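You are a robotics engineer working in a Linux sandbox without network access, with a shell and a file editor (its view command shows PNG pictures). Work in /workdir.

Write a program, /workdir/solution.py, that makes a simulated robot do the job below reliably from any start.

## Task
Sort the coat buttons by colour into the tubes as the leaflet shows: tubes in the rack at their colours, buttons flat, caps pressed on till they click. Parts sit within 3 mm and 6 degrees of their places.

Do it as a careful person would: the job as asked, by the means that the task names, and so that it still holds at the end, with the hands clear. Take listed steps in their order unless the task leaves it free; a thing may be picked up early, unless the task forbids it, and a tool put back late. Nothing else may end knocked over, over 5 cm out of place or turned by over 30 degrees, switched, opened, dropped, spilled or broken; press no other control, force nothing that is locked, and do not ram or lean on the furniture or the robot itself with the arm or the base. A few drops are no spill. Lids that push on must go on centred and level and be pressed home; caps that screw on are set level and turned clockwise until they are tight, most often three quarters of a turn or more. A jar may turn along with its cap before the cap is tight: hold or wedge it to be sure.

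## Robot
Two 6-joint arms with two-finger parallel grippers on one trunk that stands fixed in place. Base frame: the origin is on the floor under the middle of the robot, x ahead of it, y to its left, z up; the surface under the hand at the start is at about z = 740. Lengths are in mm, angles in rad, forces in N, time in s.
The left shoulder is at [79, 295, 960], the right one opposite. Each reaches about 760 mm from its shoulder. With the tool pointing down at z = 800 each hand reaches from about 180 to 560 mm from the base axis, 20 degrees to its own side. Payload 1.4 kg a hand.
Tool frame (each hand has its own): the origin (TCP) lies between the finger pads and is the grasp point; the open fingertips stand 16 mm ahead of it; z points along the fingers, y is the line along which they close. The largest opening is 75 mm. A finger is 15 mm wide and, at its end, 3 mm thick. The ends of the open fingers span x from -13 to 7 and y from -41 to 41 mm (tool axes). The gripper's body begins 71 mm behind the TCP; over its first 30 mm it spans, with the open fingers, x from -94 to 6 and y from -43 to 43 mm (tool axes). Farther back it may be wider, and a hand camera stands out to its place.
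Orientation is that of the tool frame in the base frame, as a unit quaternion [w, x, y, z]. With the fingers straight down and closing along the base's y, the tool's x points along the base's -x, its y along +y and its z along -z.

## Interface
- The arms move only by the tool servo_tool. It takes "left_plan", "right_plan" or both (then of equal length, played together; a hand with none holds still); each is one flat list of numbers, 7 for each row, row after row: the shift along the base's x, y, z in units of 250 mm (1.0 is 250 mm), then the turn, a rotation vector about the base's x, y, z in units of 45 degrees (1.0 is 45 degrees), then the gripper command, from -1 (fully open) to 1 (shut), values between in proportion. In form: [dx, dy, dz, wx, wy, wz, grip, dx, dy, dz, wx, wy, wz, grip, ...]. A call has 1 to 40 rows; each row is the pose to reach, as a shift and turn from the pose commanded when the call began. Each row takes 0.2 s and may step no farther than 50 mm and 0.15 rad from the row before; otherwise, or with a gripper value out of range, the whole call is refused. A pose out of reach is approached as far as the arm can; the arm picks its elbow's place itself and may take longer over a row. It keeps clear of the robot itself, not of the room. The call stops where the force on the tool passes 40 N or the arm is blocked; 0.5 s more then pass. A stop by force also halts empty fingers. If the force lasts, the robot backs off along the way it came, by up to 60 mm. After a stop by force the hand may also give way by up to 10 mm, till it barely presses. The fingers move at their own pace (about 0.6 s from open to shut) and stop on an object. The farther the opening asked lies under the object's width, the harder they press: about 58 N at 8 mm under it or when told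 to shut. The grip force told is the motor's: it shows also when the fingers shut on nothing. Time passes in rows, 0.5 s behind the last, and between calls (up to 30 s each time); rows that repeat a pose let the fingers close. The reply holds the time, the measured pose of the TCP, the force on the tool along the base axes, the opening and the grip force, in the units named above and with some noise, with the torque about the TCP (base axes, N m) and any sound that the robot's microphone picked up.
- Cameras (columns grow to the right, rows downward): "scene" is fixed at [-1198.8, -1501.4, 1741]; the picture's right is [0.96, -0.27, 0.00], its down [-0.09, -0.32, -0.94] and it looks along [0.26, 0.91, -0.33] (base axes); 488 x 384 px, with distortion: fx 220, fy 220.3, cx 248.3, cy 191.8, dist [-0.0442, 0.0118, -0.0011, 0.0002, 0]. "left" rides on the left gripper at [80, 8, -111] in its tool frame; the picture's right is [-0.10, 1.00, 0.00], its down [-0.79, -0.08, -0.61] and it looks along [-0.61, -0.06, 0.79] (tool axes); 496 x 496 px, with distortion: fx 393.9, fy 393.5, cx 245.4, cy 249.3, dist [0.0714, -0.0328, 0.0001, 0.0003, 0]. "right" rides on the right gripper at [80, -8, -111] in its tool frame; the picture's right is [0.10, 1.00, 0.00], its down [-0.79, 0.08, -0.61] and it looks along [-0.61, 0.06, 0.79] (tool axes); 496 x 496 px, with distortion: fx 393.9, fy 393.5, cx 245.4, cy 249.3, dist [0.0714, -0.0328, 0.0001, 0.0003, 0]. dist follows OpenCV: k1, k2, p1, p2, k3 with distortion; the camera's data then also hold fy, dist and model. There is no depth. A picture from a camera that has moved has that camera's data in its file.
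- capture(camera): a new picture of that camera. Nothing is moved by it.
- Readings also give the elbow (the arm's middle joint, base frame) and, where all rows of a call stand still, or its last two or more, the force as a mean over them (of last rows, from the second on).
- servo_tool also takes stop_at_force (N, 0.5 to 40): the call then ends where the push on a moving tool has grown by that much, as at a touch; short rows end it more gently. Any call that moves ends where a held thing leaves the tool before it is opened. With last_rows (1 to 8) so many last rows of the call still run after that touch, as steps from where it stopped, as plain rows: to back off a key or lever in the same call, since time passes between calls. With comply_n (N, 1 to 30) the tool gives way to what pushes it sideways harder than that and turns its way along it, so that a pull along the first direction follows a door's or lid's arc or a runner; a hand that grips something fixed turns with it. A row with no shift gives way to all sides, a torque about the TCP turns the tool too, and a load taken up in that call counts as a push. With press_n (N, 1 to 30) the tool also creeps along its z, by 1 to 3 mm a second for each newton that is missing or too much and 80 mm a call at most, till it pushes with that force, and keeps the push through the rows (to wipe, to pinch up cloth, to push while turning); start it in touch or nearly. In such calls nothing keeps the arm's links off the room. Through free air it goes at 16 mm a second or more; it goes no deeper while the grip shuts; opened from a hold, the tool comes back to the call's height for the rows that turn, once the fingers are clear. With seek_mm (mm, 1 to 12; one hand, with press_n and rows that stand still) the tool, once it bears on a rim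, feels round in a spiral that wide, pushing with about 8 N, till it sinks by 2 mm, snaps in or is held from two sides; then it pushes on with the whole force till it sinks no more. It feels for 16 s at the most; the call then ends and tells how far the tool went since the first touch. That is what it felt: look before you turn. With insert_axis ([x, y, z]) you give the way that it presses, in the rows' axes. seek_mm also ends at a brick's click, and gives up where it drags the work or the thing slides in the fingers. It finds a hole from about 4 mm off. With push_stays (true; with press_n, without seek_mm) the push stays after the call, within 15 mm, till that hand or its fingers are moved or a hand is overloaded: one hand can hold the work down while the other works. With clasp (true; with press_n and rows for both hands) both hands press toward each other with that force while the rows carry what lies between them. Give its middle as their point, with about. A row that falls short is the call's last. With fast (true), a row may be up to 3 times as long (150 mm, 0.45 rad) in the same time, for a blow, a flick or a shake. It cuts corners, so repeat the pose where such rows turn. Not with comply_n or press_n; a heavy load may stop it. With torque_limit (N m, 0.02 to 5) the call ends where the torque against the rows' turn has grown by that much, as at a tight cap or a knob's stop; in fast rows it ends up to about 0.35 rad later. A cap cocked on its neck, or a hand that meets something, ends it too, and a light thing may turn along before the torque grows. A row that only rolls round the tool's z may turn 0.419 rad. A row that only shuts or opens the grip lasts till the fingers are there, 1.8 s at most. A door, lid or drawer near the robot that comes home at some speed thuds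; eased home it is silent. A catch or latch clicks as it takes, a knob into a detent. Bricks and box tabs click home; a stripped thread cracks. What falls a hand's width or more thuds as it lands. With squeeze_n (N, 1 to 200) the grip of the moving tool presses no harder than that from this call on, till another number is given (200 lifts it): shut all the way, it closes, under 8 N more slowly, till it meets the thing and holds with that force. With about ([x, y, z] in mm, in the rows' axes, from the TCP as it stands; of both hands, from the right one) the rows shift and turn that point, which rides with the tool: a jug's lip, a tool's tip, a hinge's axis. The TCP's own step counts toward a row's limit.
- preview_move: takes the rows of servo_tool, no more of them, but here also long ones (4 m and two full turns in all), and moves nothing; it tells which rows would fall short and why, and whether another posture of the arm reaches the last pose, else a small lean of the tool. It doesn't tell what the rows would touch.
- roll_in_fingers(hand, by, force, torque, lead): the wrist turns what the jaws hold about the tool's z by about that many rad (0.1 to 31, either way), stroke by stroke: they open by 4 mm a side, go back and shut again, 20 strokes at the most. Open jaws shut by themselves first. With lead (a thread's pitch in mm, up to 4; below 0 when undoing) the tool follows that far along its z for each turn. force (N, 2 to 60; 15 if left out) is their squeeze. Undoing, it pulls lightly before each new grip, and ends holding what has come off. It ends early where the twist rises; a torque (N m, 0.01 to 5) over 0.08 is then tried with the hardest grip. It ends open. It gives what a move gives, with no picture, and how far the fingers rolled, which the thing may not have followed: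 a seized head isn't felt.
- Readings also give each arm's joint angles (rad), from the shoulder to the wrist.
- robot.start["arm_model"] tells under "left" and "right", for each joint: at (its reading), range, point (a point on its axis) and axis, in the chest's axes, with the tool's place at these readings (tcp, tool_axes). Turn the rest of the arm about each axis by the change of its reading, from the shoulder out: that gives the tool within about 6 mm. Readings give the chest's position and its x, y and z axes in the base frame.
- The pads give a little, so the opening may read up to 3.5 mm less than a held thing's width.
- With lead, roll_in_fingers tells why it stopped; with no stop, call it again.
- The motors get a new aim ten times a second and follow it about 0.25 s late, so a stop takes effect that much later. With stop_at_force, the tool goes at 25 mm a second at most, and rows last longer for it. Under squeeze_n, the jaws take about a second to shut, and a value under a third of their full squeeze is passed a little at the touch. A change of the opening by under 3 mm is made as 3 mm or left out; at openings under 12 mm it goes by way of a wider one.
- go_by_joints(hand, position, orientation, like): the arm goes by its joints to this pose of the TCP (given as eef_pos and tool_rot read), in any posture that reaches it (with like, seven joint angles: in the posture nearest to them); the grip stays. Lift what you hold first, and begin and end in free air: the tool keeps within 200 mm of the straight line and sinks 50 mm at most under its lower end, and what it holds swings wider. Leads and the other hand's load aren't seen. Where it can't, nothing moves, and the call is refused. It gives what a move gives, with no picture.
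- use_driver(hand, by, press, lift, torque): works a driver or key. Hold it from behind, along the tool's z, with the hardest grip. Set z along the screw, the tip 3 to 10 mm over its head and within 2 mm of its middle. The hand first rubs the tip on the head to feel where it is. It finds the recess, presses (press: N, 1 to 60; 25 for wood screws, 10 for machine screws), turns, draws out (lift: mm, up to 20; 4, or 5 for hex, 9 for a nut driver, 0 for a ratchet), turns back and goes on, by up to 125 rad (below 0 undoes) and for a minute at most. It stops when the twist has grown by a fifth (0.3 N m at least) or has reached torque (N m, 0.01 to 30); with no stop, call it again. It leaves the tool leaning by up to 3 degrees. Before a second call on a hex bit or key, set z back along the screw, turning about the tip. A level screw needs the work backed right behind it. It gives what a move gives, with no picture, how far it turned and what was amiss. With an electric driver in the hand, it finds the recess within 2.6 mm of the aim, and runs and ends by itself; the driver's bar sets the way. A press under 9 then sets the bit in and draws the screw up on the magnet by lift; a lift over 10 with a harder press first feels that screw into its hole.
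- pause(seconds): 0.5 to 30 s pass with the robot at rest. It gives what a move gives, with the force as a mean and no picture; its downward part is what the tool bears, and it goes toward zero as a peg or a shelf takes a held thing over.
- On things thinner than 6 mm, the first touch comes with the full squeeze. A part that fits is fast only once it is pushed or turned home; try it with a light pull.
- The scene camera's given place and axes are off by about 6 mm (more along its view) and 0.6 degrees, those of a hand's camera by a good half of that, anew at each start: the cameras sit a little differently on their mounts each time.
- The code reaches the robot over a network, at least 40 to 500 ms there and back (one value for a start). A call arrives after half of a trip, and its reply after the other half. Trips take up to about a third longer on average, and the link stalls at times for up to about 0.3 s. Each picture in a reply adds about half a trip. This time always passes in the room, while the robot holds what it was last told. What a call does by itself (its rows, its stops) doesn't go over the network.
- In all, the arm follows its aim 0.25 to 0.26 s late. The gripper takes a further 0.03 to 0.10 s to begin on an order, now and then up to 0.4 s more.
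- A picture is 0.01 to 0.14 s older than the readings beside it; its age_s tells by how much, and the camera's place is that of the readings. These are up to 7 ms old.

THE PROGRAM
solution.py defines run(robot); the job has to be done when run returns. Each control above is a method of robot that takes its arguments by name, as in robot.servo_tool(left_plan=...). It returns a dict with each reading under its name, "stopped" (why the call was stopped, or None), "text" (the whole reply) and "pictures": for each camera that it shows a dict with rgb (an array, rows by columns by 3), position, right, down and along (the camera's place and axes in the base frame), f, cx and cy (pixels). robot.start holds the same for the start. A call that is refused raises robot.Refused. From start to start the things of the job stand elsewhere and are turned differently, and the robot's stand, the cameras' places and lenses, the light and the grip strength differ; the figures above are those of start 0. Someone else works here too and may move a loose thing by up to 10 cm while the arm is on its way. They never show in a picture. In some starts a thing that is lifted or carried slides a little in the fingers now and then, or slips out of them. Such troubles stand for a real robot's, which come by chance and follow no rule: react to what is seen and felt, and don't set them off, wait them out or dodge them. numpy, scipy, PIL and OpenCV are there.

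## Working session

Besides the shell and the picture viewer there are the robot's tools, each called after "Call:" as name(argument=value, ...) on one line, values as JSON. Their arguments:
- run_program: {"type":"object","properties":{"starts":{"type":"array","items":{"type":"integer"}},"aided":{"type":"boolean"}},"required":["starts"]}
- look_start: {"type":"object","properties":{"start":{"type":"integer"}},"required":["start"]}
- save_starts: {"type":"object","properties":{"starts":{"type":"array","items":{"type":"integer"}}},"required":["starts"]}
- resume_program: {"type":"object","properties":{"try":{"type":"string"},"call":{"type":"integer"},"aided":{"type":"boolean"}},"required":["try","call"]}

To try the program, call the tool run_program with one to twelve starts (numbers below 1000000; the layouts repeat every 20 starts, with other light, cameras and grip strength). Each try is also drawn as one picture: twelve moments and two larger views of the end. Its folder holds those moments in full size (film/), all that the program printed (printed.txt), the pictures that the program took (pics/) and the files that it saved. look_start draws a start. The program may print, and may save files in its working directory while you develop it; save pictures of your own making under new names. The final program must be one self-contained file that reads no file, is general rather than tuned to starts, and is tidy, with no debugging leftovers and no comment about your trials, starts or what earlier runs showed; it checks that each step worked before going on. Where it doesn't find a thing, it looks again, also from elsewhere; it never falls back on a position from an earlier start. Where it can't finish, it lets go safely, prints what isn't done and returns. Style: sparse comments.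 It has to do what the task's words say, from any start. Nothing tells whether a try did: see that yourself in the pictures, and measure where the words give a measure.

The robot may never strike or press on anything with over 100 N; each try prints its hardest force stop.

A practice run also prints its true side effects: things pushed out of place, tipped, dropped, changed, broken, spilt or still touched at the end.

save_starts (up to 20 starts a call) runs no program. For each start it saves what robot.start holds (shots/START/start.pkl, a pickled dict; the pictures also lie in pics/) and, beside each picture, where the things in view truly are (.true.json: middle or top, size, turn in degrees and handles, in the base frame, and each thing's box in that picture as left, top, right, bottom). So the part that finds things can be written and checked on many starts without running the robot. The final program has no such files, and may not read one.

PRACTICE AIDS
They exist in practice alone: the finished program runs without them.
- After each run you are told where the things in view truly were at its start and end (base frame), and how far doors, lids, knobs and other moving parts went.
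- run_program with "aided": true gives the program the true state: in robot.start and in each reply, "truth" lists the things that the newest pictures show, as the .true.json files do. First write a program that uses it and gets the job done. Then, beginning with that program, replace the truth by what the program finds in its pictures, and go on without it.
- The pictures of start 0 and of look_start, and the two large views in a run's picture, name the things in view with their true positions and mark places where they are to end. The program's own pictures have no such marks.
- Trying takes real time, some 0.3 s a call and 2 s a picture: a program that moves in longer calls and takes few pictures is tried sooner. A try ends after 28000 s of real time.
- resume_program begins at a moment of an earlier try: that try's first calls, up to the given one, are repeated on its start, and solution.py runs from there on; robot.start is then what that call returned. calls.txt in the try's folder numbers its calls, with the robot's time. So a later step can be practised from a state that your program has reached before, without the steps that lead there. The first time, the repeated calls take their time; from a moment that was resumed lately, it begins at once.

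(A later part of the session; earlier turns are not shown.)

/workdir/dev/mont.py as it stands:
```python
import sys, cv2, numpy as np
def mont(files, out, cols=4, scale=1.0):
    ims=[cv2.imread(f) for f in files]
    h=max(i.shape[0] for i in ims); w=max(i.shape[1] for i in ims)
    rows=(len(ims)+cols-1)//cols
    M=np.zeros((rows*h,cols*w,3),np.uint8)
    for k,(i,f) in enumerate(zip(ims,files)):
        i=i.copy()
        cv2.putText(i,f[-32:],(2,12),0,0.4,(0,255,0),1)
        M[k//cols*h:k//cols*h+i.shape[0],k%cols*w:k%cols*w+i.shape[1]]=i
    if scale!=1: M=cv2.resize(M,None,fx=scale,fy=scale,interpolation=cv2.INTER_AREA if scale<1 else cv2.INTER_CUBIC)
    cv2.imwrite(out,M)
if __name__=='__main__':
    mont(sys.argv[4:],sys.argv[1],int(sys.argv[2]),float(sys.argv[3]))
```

View /workdir/dev/m0.png

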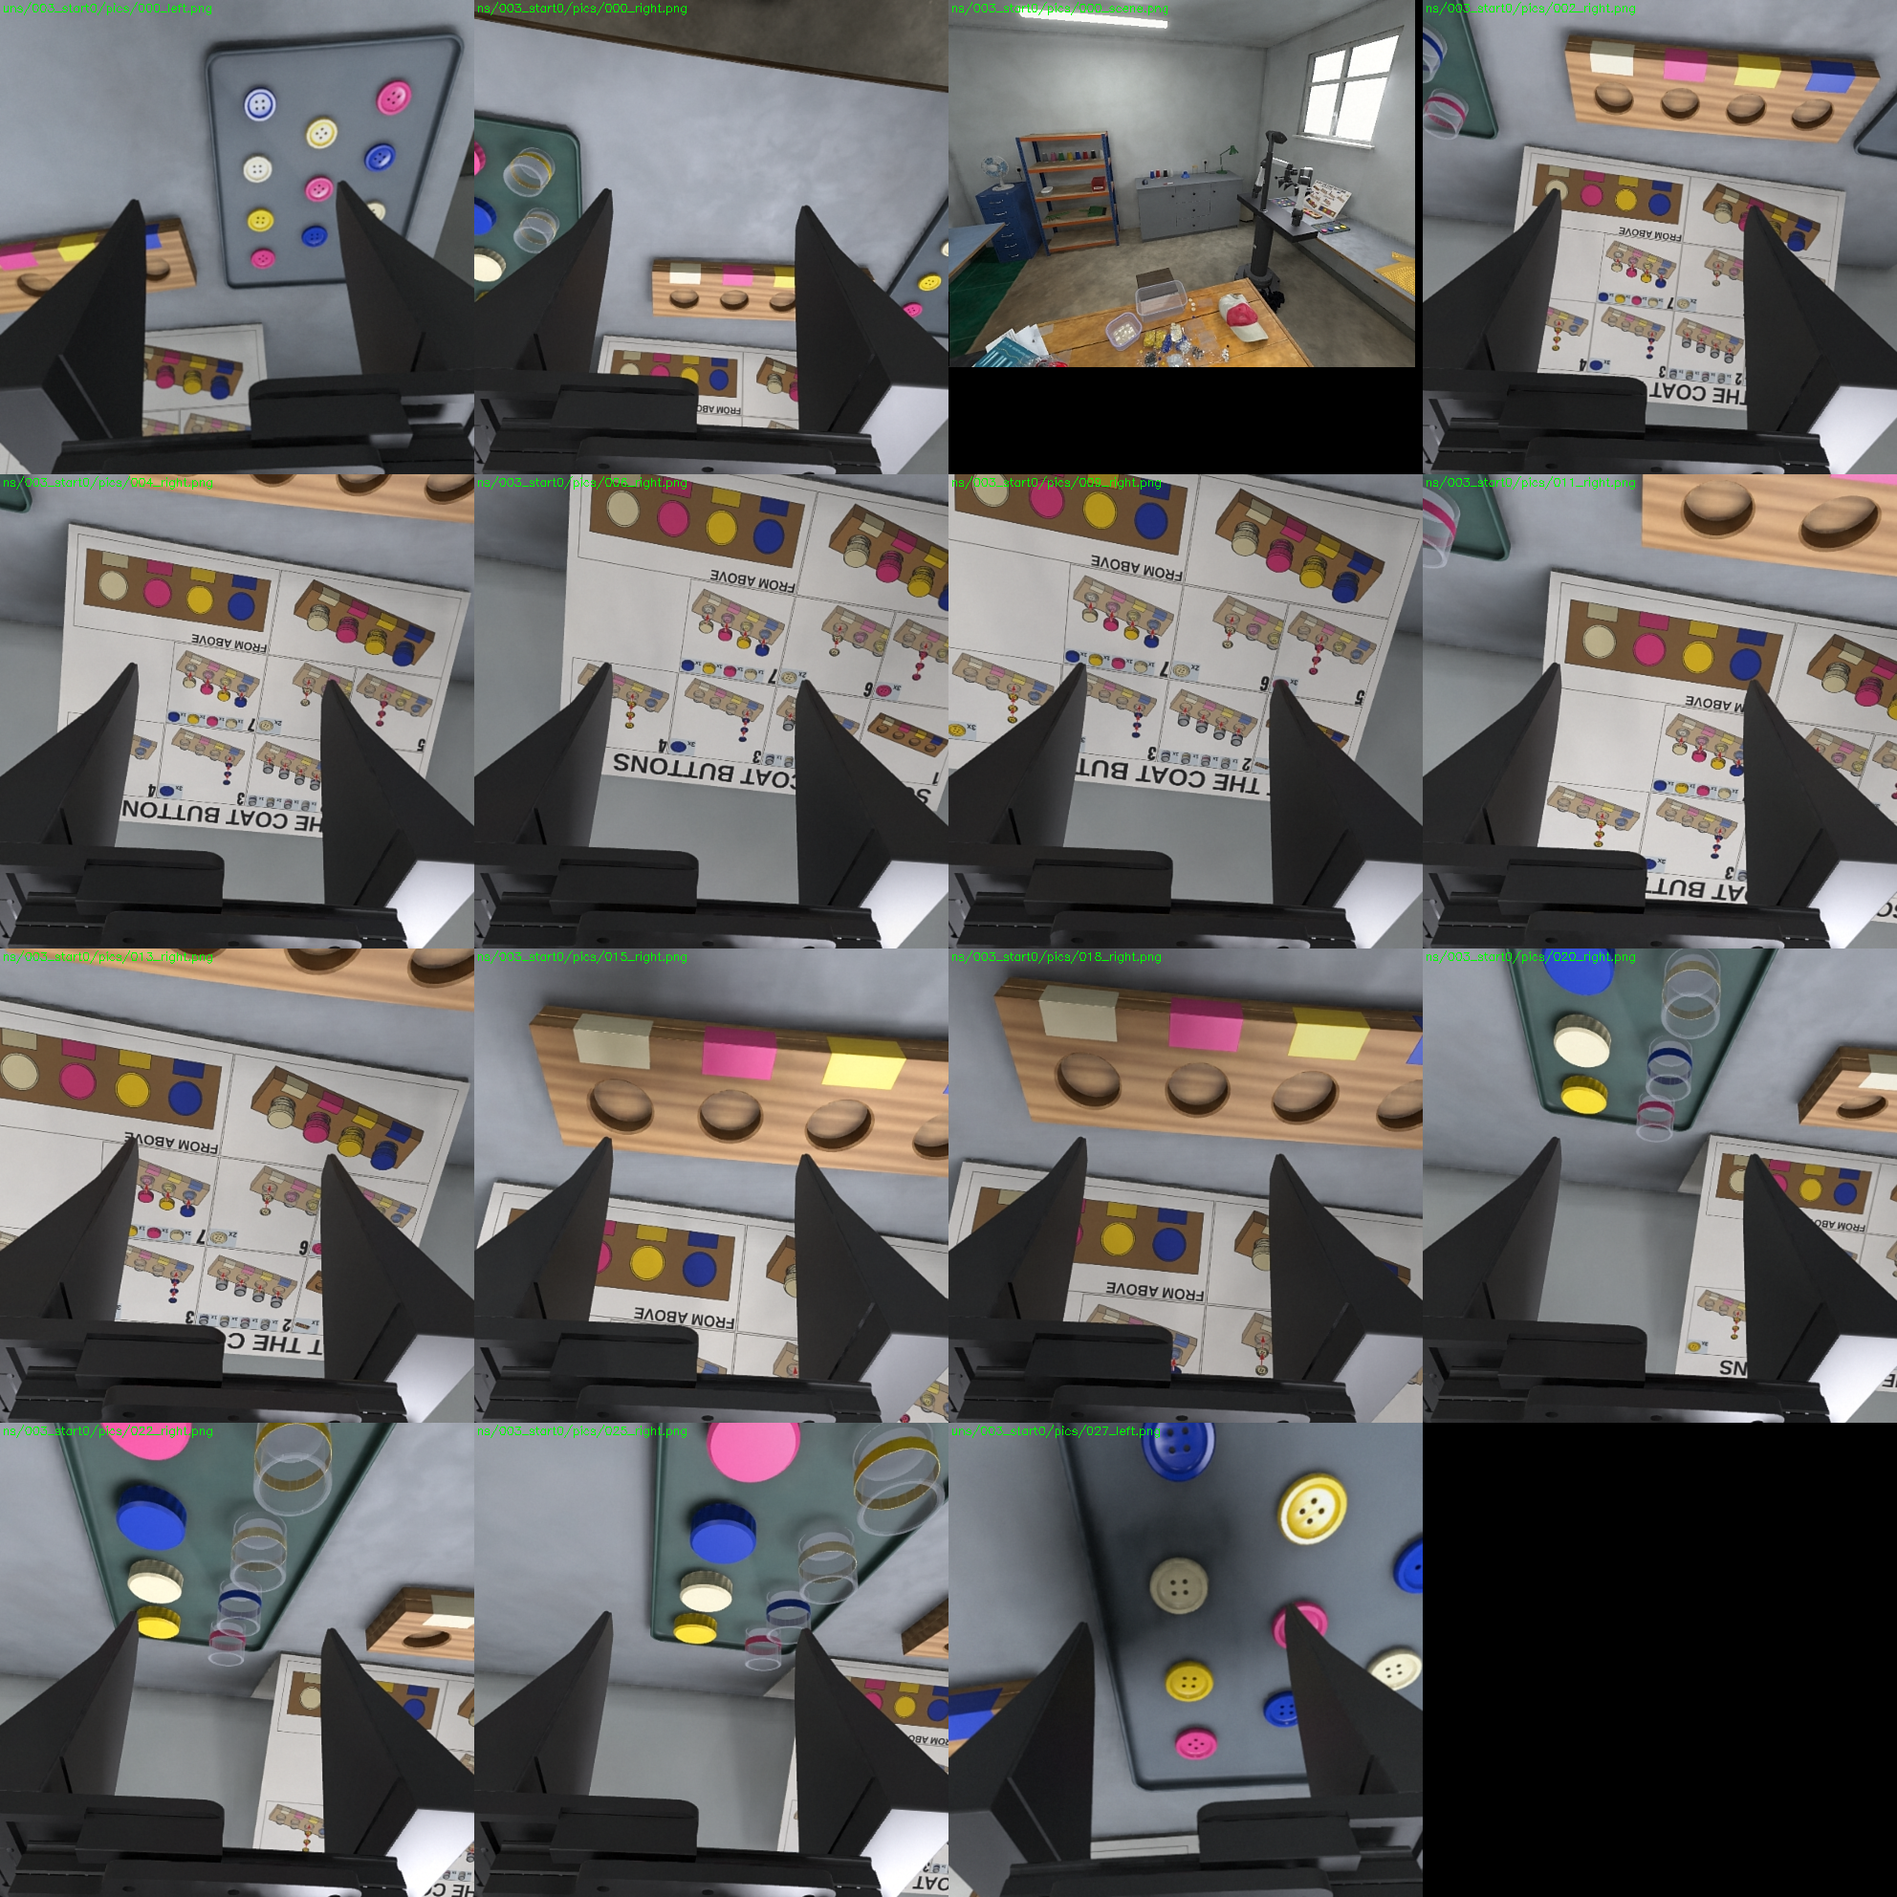

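View /workdir/runs/003_start0/film.png

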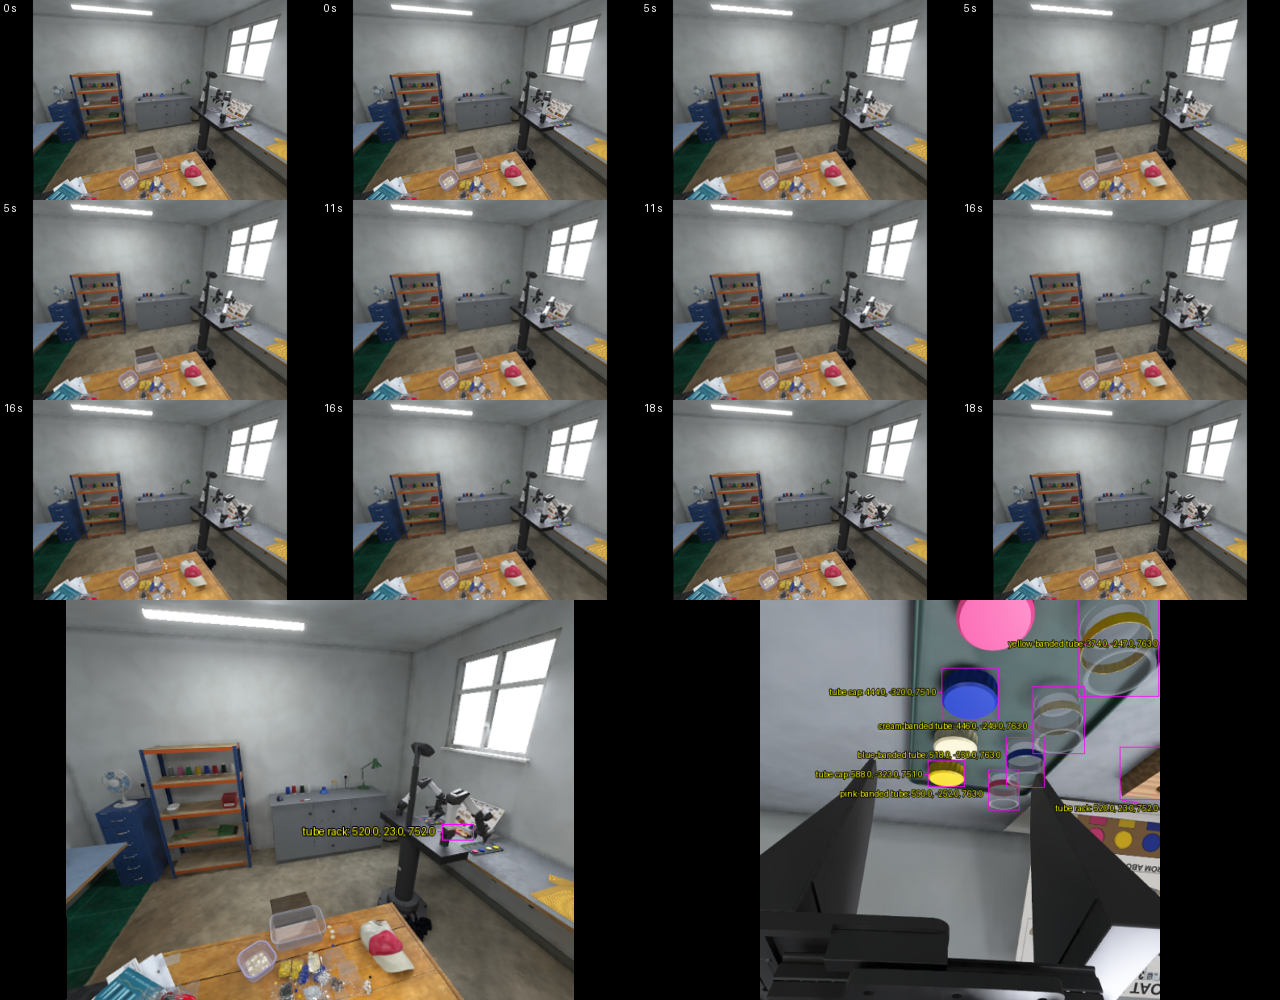

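```bash
cd /workdir; python3 -c "
import cv2,numpy as np
a=[cv2.resize(cv2.rotate(cv2.imread(f'runs/003_start0/pics/{n}_right.png')[:400],cv2.ROTATE_180),None,fx=2,fy=2,interpolation=cv2.INTER_CUBIC) for n in ('006','009','011','013')]
cv2.imwrite('dev/m0.png',np.vstack([np.hstack(a[:2]),np.hstack(a[2:])]))"
```

```text
(no output)
```

View /workdir/dev/m0.png

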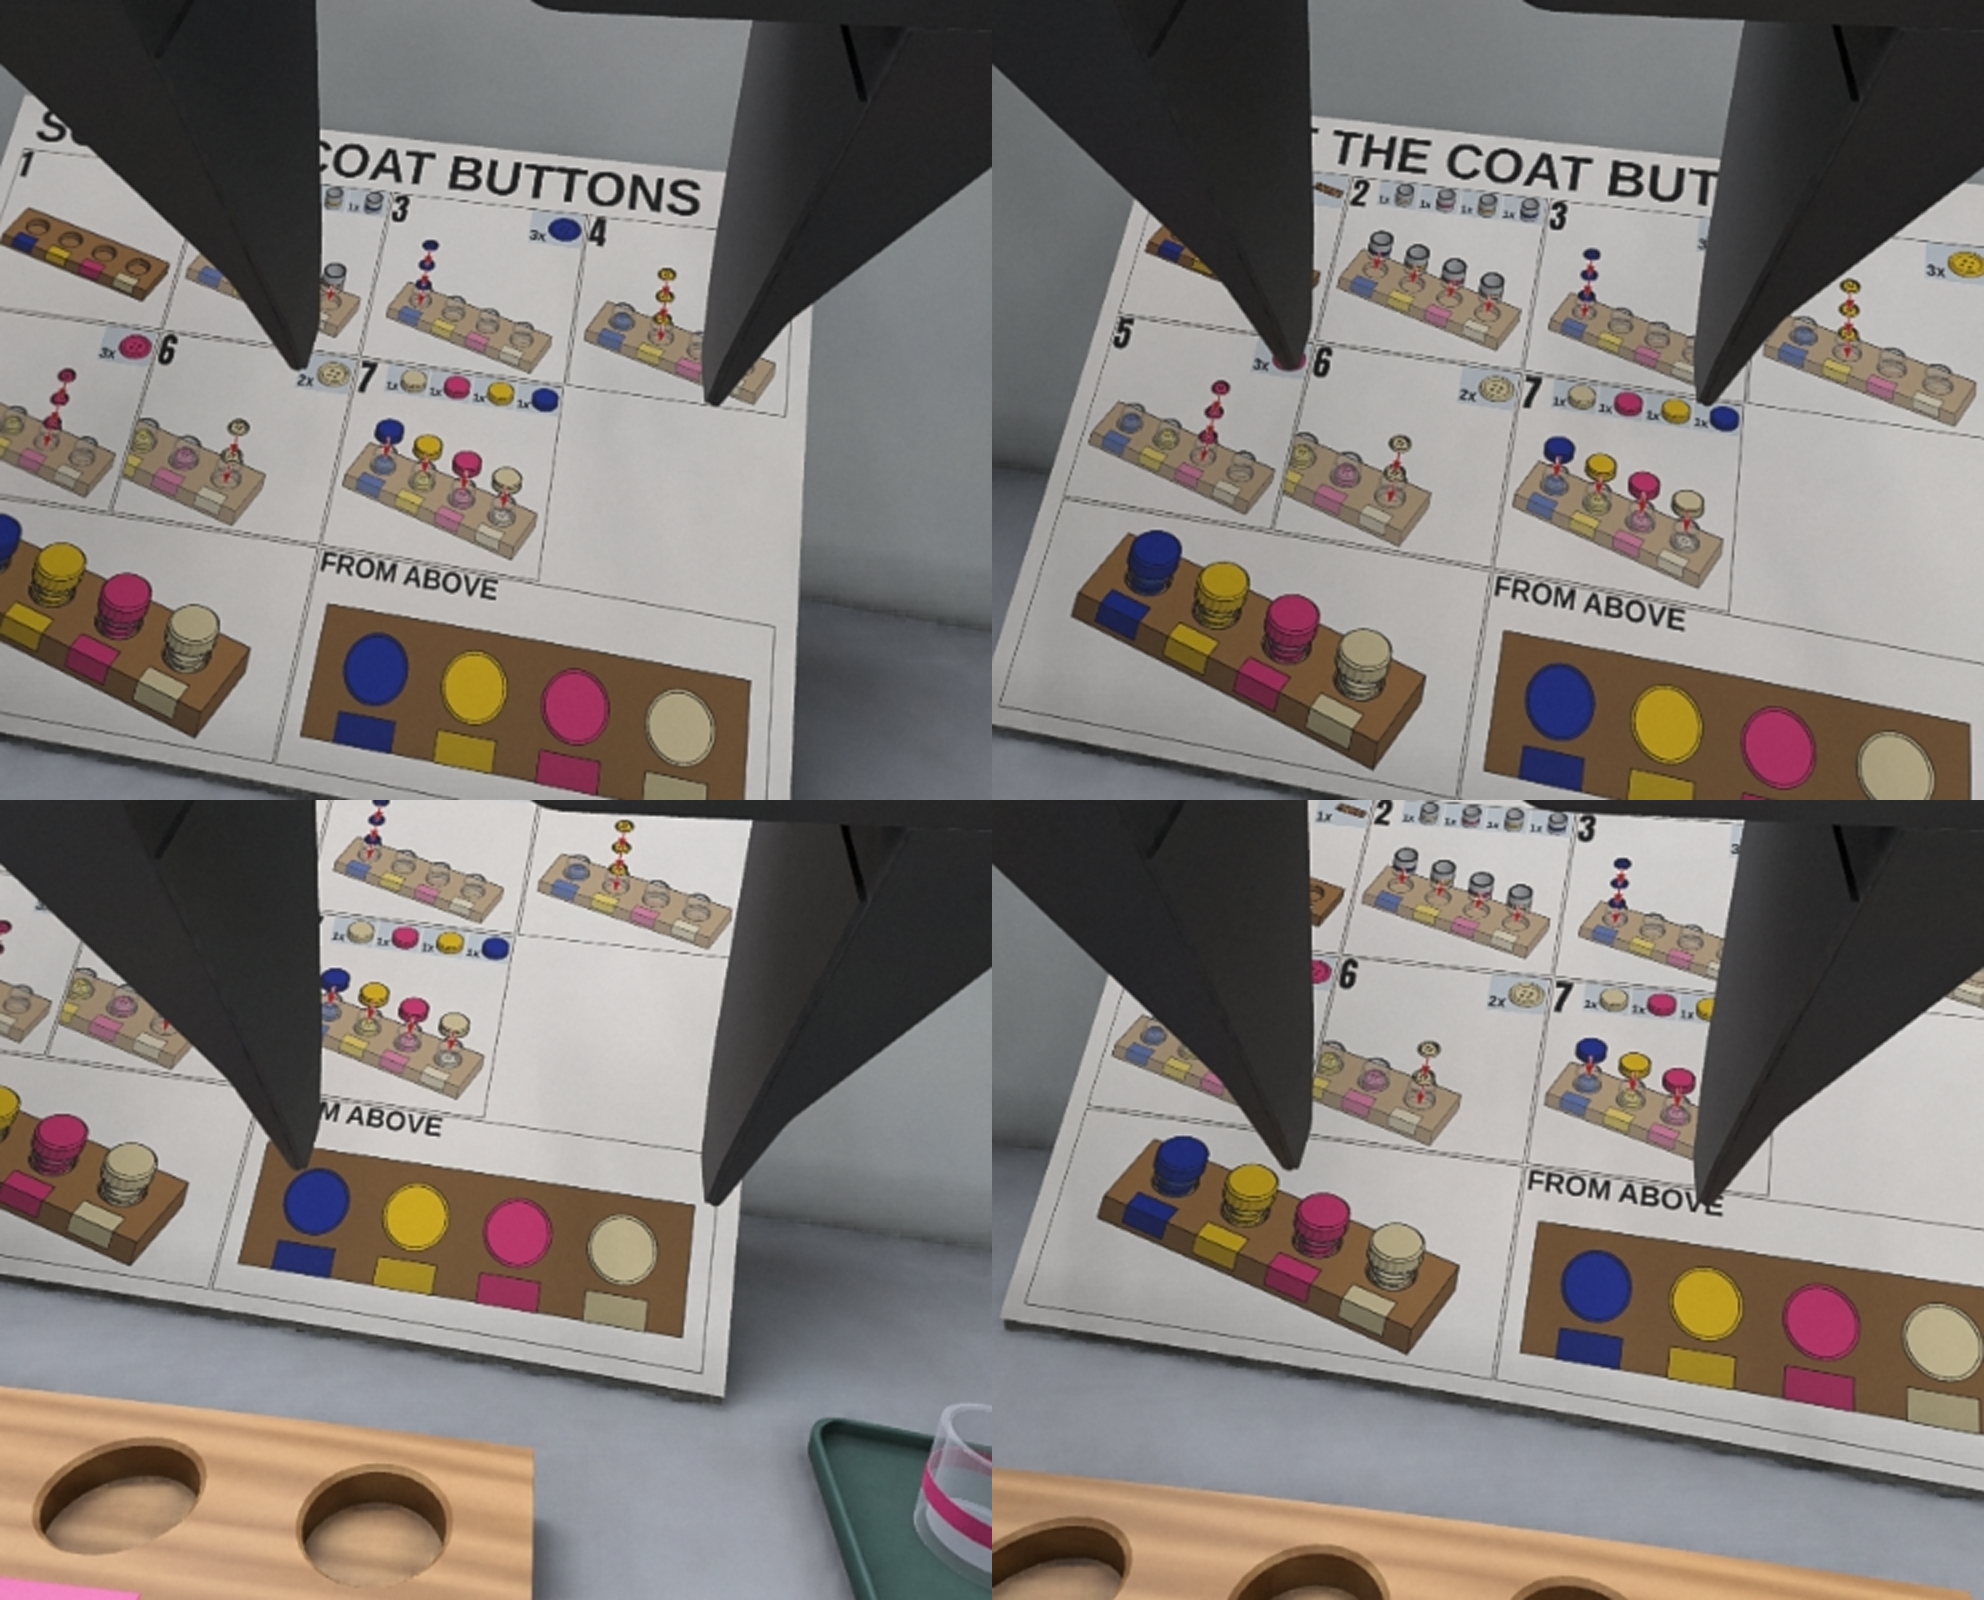

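```bash
cd /workdir; cat > dev/kin.py <<'E'
import numpy as np, pickle, cv2
from scipy.spatial.transform import Rotation as Rot
def rv(v): return cv2.Rodrigues(np.asarray(v,float))[0]
def vr(R): return Rot.from_matrix(R).as_rotvec()
def q2R(q): return Rot.from_quat([q[1],q[2],q[3],q[0]]).as_matrix()
DOWN=np.array([[-1.,0,0],[0,1,0],[0,0,-1]])
def ori(yaw=0,pitch=0): return rv([0,0,np.radians(yaw)])@rv([0,-np.radians(pitch),0])@DOWN
J=[0,1,3,4,5,6]
class Kin:
    def __init__(s,start,n):
        m=start['arm_model'][n]
        s.at=np.array(m['at'])[J]; s.rng=np.array(m['range'])[J]
        s.pt=np.array(m['point'])[J]+start['chest position']; s.ax=np.array(m['axis'])[J]; s.ax/=np.linalg.norm(s.ax,axis=1)[:,None]
        s.tcp=np.array(m['tcp'])+start['chest position']; s.R=Rot.from_matrix(np.array(m['tool_axes']).T).as_matrix()
    def fk(s,q,full=False):
        R=np.eye(3);t=np.zeros(3);P=[];A=[]
        for i in range(6):
            P.append(R@s.pt[i]+t);A.append(R@s.ax[i])
            r=rv(s.ax[i]*(q[i]-s.at[i])); t=t+R@(s.pt[i]-r@s.pt[i]); R=R@r
        p=R@s.tcp+t
        if full: return p,R@s.R,np.array(P),np.array(A)
        return p,R@s.R
    def jac(s,q):
        p,R,P,A=s.fk(q,True)
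        return p,R,np.vstack([np.cross(A,p-P).T,A.T])
    def ik(s,p,R,q=None):
        q=s.at.copy() if q is None else q.copy()
        W=np.array([1,1,1,200,200,200.])
        for it in range(60):
            a,B,Jm=s.jac(q); e=np.r_[p-a,vr(R@B.T)]*W
            if np.linalg.norm(e)<0.05: return q
            Jm=Jm*W[:,None]
            dq=np.linalg.solve(Jm.T@Jm+25*np.eye(6),Jm.T@e); dq*=min(1,0.4/np.abs(dq).max())
            q=np.clip(q+dq,s.rng[:,0],s.rng[:,1])
        return None
E
cat > dev/reach.py <<'E'
import sys; sys.path.insert(0,'dev')
from kin import *
st=pickle.load(open('shots/0/start.pkl','rb'))
K=Kin(st,'left'); KR=Kin(st,'right')
for o in pickle.load(open('runs/003_start0/log.pkl','rb')):
    p,R=KR.fk(np.array(o['right_joint angles'])[J]); print(np.round(p-o['right_eef_pos'],1),np.round(np.degrees(vr(R@q2R(o['right_tool_rot']).T)),2),o['right_joint angles'])
for z in (770,820):
  print('z',z)
  for th in (-30,-25,-20,-15,-10,0,10,20,25,30,35,40,45):
    row=[]
    for de in (0,30,60,80,90,100,110,120,130,140):
        best=0;q=None
        for r in range(380,720,10):
            q2=K.ik(np.array([60+r,300,z]),ori(de,th),q)
            if q2 is None or q2[2]<0.3: 
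                if best: break
                continue
            q=q2;best=r
        row.append(best)
    print(th,row)
E
python3 dev/reach.py
```

```text
Traceback (most recent call last):
  File "/workdir/dev/reach.py", line 6, in <module>
    p,R=KR.fk(np.array(o['right_joint angles'])[J]); print(np.round(p-o['right_eef_pos'],1),np.round(np.degrees(vr(R@q2R(o['right_tool_rot']).T)),2),o['right_joint angles'])
                       ~^^^^^^^^^^^^^^^^^^^^^^
KeyError: 'right_joint angles'
```

```bash
cd /workdir; python3 -c "
import pickle
L=pickle.load(open('runs/003_start0/log.pkl','rb'))
o=L[0]; print(o.keys()); print(o['truth']); print({k:v for k,v in o['pictures']['right'].items() if k!='rgb'})"; sed -i '/^for o in pickle/,+1d' dev/reach.py; python3 dev/reach.py
```

```text
dict_keys(['stopped', 'text', 'taken', 'truth', 'pictures'])
[{'name': 'tube rack', 'centre': [520.0, 23.0, 752.0], 'size': [280.0, 80.0, 24.0], 'yaw': -86.0, 'tilt': 0, 'foot_top_z': [740.0, 764.0]}, {'name': 'blue-banded tube', 'centre': [518.0, -250.0, 763.0], 'size': [36.0, 36.0, 38.0], 'yaw': -91.0, 'tilt': 0, 'foot_top_z': [744.0, 782.0]}, {'name': 'coat button', 'centre': [419.0, 356.0, 747.0], 'size': [28.0, 28.0, 6.0], 'yaw': -37.0, 'tilt': 0, 'foot_top_z': [744.0, 750.0]}, {'name': 'coat button', 'centre': [505.0, 300.0, 747.0], 'size': [28.0, 28.0, 6.0], 'yaw': -88.0, 'tilt': 0, 'foot_top_z': [744.0, 750.0]}, {'name': 'coat button', 'centre': [359.0, 248.0, 747.0], 'size': [28.0, 28.0, 6.0], 'yaw': -89.0, 'tilt': 0, 'foot_top_z': [744.0, 750.0]}, {'name': 'coat button', 'centre': [389.0, 301.0, 747.0], 'size': [28.0, 28.0, 6.0], 'yaw': -50.0, 'tilt': 0, 'foot_top_z': [744.0, 750.0]}, {'name': 'coat button', 'centre': [477.0, 243.0, 747.0], 'size': [28.0, 28.0, 6.0], 'yaw': -10.0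, 'tilt': 0, 'foot_top_z': [744.0, 750.0]}, {'name': 'pink-banded tube', 'centre': [590.0, -252.0, 763.0], 'size': [36.0, 36.0, 38.0], 'yaw': -91.0, 'tilt': 0, 'foot_top_z': [744.0, 782.0]}, {'name': 'coat button', 'centre': [365.0, 359.0, 747.0], 'size': [28.0, 28.0, 6.0], 'yaw': -36.0, 'tilt': 0, 'foot_top_z': [744.0, 750.0]}, {'name': 'coat button', 'centre': [446.0, 302.0, 747.0], 'size': [28.0, 28.0, 6.0], 'yaw': -46.0, 'tilt': 0, 'foot_top_z': [744.0, 750.0]}, {'name': 'coat button', 'centre': [530.0, 243.0, 747.0], 'size': [28.0, 28.0, 6.0], 'yaw': -47.0, 'tilt': 0, 'foot_top_z': [744.0, 750.0]}, {'name': 'coat button', 'centre': [481.0, 357.0, 747.0], 'size': [28.0, 28.0, 6.0], 'yaw': -70.0, 'tilt': 0, 'foot_top_z': [744.0, 750.0]}, {'name': 'coat button', 'centre': [418.0, 243.0, 747.0], 'size': [28.0, 28.0, 6.0], 'yaw': -91.0, 'tilt': 0, 'foot_top_z': [744.0, 750.0]}, {'name': 'tube cap', 'centre': [516.0, -321.0, 751.0], 'size': [43.0, 43.0, 15.0], 'yaw': -91.0, 'tilt': 0, 'foot_top_z': [744.0, 759.0]}, {'name': 'coat button tray', 'centre': [447.0, 301.0, 746.0], 'size': [200.0, 260.0, 12.0], 'yaw': -92.0, 'tilt': 0, 'foot_top_z': [740.0, 752.0]}, {'name': 'tube tray', 'centre': [481.0, -285.0, 746.0], 'size': [160.0, 300.0, 12.0], 'yaw': -91.0, 'tilt': 0, 'foot_top_z': [740.0, 752.0]}]
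{'position': array([ 274.3,  -42.1, 1070.8]), 'right': array([-0.0805,  0.9961, -0.036 ]), 'down': array([0.4646, 0.0695, 0.8829]), 'along': array([ 0.8819,  0.0543, -0.4684]), 'f': 393.9, 'cx': 245.4, 'cy': 249.3, 'fy': 393.5, 'dist': array([ 0.0714, -0.0328,  0.0001,  0.0003,  0.    ]), 'model': 'radial', 'age_s': 0.017}
z 770
-30 [0, 0, 430, 480, 510, 540, 570, 600, 410, 0]
-25 [0, 390, 440, 490, 510, 540, 560, 590, 400, 0]
-20 [400, 410, 460, 490, 520, 540, 560, 580, 0, 0]
-15 [420, 430, 470, 500, 520, 540, 560, 580, 0, 0]
-10 [440, 450, 480, 510, 520, 540, 550, 570, 0, 0]
0 [480, 490, 510, 520, 530, 530, 540, 550, 0, 0]
10 [530, 530, 530, 530, 530, 530, 530, 0, 0, 0]
20 [570, 560, 550, 530, 530, 520, 510, 0, 0, 0]
25 [590, 580, 560, 540, 530, 510, 500, 0, 0, 0]
30 [610, 600, 570, 540, 520, 510, 0, 0, 0, 0]
35 [630, 620, 580, 540, 520, 500, 0, 0, 0, 0]
40 [650, 630, 590, 540, 520, 490, 0, 0, 0, 0]
45 [670, 650, 590, 540, 510, 480, 0, 0, 0, 0]
z 820
-30 [0, 0, 410, 470, 500, 530, 560, 590, 410, 0]
-25 [0, 0, 430, 480, 510, 530, 560, 590, 400, 0]
-20 [380, 400, 450, 490, 510, 530, 560, 580, 0, 0]
-15 [410, 420, 460, 500, 510, 530, 550, 570, 0, 0]
-10 [430, 440, 470, 500, 520, 530, 550, 560, 0, 0]
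0 [480, 480, 500, 510, 520, 530, 530, 540, 0, 0]
10 [520, 520, 520, 520, 520, 520, 520, 0, 0, 0]
20 [560, 560, 540, 530, 520, 510, 500, 0, 0, 0]
25 [580, 580, 550, 530, 520, 500, 490, 0, 0, 0]
30 [610, 590, 560, 530, 520, 500, 0, 0, 0, 0]
35 [630, 610, 570, 530, 510, 490, 0, 0, 0, 0]
40 [650, 630, 580, 530, 510, 470, 0, 0, 0, 0]
45 [670, 650, 590, 530, 500, 460, 0, 0, 0, 0]
```

```bash
cd /workdir; cat dev/kin.py > dev/base.py; cat >> dev/base.py <<'E'
import time
LOG=[]
class Arm:
    def __init__(s,robot,name):
        s.r=robot;s.n=name;s.last=robot.start;s.K=Kin(robot.start,name)
        s.p=np.array(robot.start[name+'_eef_pos'],float);s.R=q2R(robot.start[name+'_tool_rot']);s.g=-1
    def go(s,p,R=None,g=None,step=40,hold=1,tag='',say=True,**kw):
        R=s.R if R is None else R
        if g is not None: s.g=g
        if s.K.ik(np.array(p,float),R) is None: print('NO IK',p); return None
        d=np.array(p,float)-s.p; w=Rot.from_matrix(R@s.R.T).as_rotvec()
        n=int(max(1,np.ceil(np.linalg.norm(d)/step),np.ceil(np.linalg.norm(w)/0.13)))
        rows=[]
        for i in list(range(1,n+1))+[n]*hold:
            rows+=list(d*i/n/250)+list(w*i/n/(np.pi/4))+[s.g]
        o=s.r.servo_tool(**{s.n+'_plan':[float(v) for v in rows]},**kw)
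        s.p=np.array(p,float);s.R=R;s.last=o
        LOG.append(dict(kind='go',arm=s.n,p=s.p,R=s.R,g=s.g,o=o,tag=tag))
        if say: print('go',s.n,np.round(p,1),'->',np.round(o[s.n+'_eef_pos']-s.p,1),np.round(np.degrees(vr(q2R(o[s.n+'_tool_rot'])@R.T)),2),o['stopped'],o[s.n+'_contact_force'],o[s.n+'_width'])
        return o
    def cap(s,tag=''):
        o=s.r.capture(camera=s.n); LOG.append(dict(kind='cap',arm=s.n,o=o,tag=tag,last=s.last)); return o
E
cat dev/base.py > solution.py; cat >> solution.py <<'E'
def run(robot):
    L=Arm(robot,'left');R=Arm(robot,'right')
    LOG.append(dict(kind='start',o=robot.start))
    R.go([330,-150,930],ori(60,30))
    L.go([400,70,900],ori(0,0))
    R.go([380,-80,910],ori(90,45));R.cap('side')
    R.go([380,-80,990],ori(90,45));R.cap('side')
    R.go([330,-100,990],ori(90,45));R.cap('side')
    R.go([380,-80,910],ori(90,45))
    L.go([400,70,900],ori(0,0),g=0.25,hold=4);R.cap('side');L.cap('grip')
    L.go([400,70,900],ori(0,0),g=1,hold=4);R.cap('side');L.cap('grip')
    L.go([380,100,900],ori(-90,0),g=0.25,hold=4);R.cap('front')
    L.go([380,100,900],ori(-90,0),g=-1,hold=4);R.cap('front')
    L.go([300,300,950],ori(0,0))
    P=np.array([450.,-100,850]);R.go(P,ori(25,20))
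    for ax in range(3):
        for k in list(range(2,17,2))+list(range(14,-17,-2))+list(range(-14,1,2)):
            R.go(P+np.eye(3)[ax]*k,tag='step%d'%ax,hold=0)
    pickle.dump(LOG,open('log.pkl','wb'))
E
```

```text
(no output)
```

Call:
run_program(starts=[14], aided=true)

```text
start 14: the program ran to its end; ended at 101 s after 117 calls; force stops 0; side effects: none; picture: runs/004_start14/film.png
truly, at the start (base frame, mm): tube rack middle [402.0, 24.0, 752.0], turned -78.0 degrees; blue-banded tube middle [360.0, -221.0, 763.0], turned -84.0 degrees; coat button middle [297.0, 365.0, 747.0], turned -40.0 degrees; coat button middle [380.0, 305.0, 747.0], turned -91.0 degrees; coat button middle [417.0, 359.0, 747.0], turned -49.0 degrees; coat button middle [265.0, 311.0, 747.0], turned -53.0 degrees; coat button middle [350.0, 249.0, 747.0], turned -12.0 degrees; pink-banded tube middle [432.0, -214.0, 763.0], turned -84.0 degrees; coat button middle [322.0, 309.0, 747.0], turned -49.0 degrees; coat button middle [403.0, 247.0, 747.0], turned -50.0 degrees; cream-banded tube middle [288.0, -228.0, 763.0], turned -84.0 degrees; coat button middle [359.0, 362.0, 747.0], turned -73.0 degrees; coat button middle [291.0, 252.0, 747.0], turned -94.0 degrees; tube cap middle [295.0, -299.0, 751.0], turned -84.0 degrees; tube cap middle [439.0, -285.0, 751.0], turned -84.0 degrees; tube cap middle [224.0, -306.0, 751.0], turned -84.0 degrees
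truly, at the end (base frame, mm): tube rack middle [402.0, 24.0, 752.0], turned -78.0 degrees; tube cap middle [295.0, -299.0, 751.0], turned -84.0 degrees; tube cap middle [439.0, -285.0, 751.0], turned -84.0 degrees; tube cap middle [224.0, -306.0, 751.0], turned -84.0 degrees; tube cap middle [367.0, -292.0, 751.0], turned -84.0 degrees; coat button tray middle [323.0, 308.0, 746.0], turned -95.0 degrees; tube tray middle [328.0, -261.0, 746.0], turned -84.0 degrees; leaflet middle [631.0, 60.0, 873.0], turned -89.0 degrees
0, -1.1, -1.4] 75.0
go right [ 450. -100.  864.] -> [-0.5 -1.5 -7.2] [-0.35  0.57  0.18] None [0.5, -0.5, -1.2] 75.0
go right [ 450. -100.  866.] -> [-0.5 -1.4 -8. ] [-0.51  0.77  0.17] None [0.4, -0.3, -1.5] 75.0
go right [ 450. -100.  864.] -> [-0.5 -1.2 -6.1] [-0.37  0.68  0.19] None [1.6, 0.4, -0.4] 75.0
go right [ 450. -100.  862.] -> [-0.5 -1.3 -4.4] [-0.51  0.77  0.17] None [-0.5, 0.9, 0.1] 75.0
go right [ 450. -100.  860.] -> [ 0.2 -0.8 -2.3] [-0.32  0.46  0.18] None [2.1, 1.1, -0.3] 75.0
go right [ 450. -100.  858.] -> [-0.1 -1.6 -1.8] [-0.32  0.46  0.18] None [-0.9, -0.2, 0.2] 75.0
go right [ 450. -100.  856.] -> [ 0.9 -0.8  0.3] [-0.3   0.35  0.17] None [2.0, 0.1, 0.4] 75.0
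go right [ 450. -100.  854.] -> [ 0.4 -1.   0.8] [-0.26  0.25  0.06] None [1.6, 0.1, 0.6] 75.0
go right [ 450. -100.  852.] -> [ 0.1 -1.4  0.7] [-0.26  0.25  0.06] None [2.1, 0.4, 1.5] 75.0
go right [ 450. -100.  850.] -> [ 0.3 -0.9  2.4] [-0.14  0.14  0.21] None [-0.4, 0.1, 2.0] 75.0
go right [ 450. -100.  848.] -> [ 1.7 -0.4  3.9] [-0.04 -0.19  0.09] None [0.0, -0.5, 2.5] 75.0
go right [ 450. -100.  846.] -> [ 1.8 -0.1  5.7] [ 0.09 -0.27  0.1 ] None [0.7, 0.4, 1.8] 75.0
go right [ 450. -100.  844.] -> [2.4 0.1 6.7] [ 0.14 -0.49  0.09] None [-0.7, 1.4, 1.9] 75.0
go right [ 450. -100.  842.] -> [2.1 0.3 7.4] [ 0.15 -0.63  0.22] None [0.5, -0.2, 2.1] 75.0
go right [ 450. -100.  840.] -> [2.4 0.1 8. ] [ 0.17 -0.62  0.11] None [0.8, -0.1, 1.5] 75.0
go right [ 450. -100.  838.] -> [2.7 0.7 8.2] [ 0.15 -0.63  0.22] None [0.2, -0.4, 1.2] 75.0
go right [ 450. -100.  836.] -> [1.5 0.4 7.6] [ 0.13 -0.52  0.23] None [-0.3, 0.5, 1.0] 75.0
go right [ 450. -100.  834.] -> [1.8 0.3 7.6] [ 0.17 -0.74  0.22] None [0.7, 0.6, 0.9] 75.0
go right [ 450. -100.  836.] -> [1.3 0.1 5.3] [ 0.13 -0.52  0.23] None [-3.3, -2.8, 0.2] 75.0
go right [ 450. -100.  838.] -> [1.3 0.1 3.6] [ 0.17 -0.62  0.11] None [1.1, -0.3, 0.5] 75.0
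go right [ 450. -100.  840.] -> [1.3 0.  1.6] [ 0.17 -0.62  0.11] None [-2.5, -2.0, -0.2] 75.0
go right [ 450. -100.  842.] -> [ 0.7 -0.2  0.1] [ 0.1  -0.41  0.23] None [-1.4, -0.9, -0.6] 75.0
go right [ 450. -100.  844.] -> [-1.  -1.  -2.5] [-0.11  0.03  0.21] None [-3.8, -2.5, -2.0] 75.0
go right [ 450. -100.  846.] -> [-1.1 -1.3 -3.5] [-0.14  0.14  0.21] None [-1.6, -1.4, -0.6] 75.0
go right [ 450. -100.  848.] -> [-1.1 -1.3 -4.9] [-0.27  0.24  0.17] None [-2.6, -2.6, -0.8] 75.0
go right [ 450. -100.  850.] -> [-0.6 -0.9 -4.2] [-0.27  0.24  0.17] None [-1.0, -1.2, -1.6] 75.0
```

```bash
cd /workdir; d=$(ls -d runs/* | tail -1); python3 dev/mont.py dev/m0.png 3 1.3 $(ls $d/pics/*.png | grep -v 000_)
```

```text
(no output)
```

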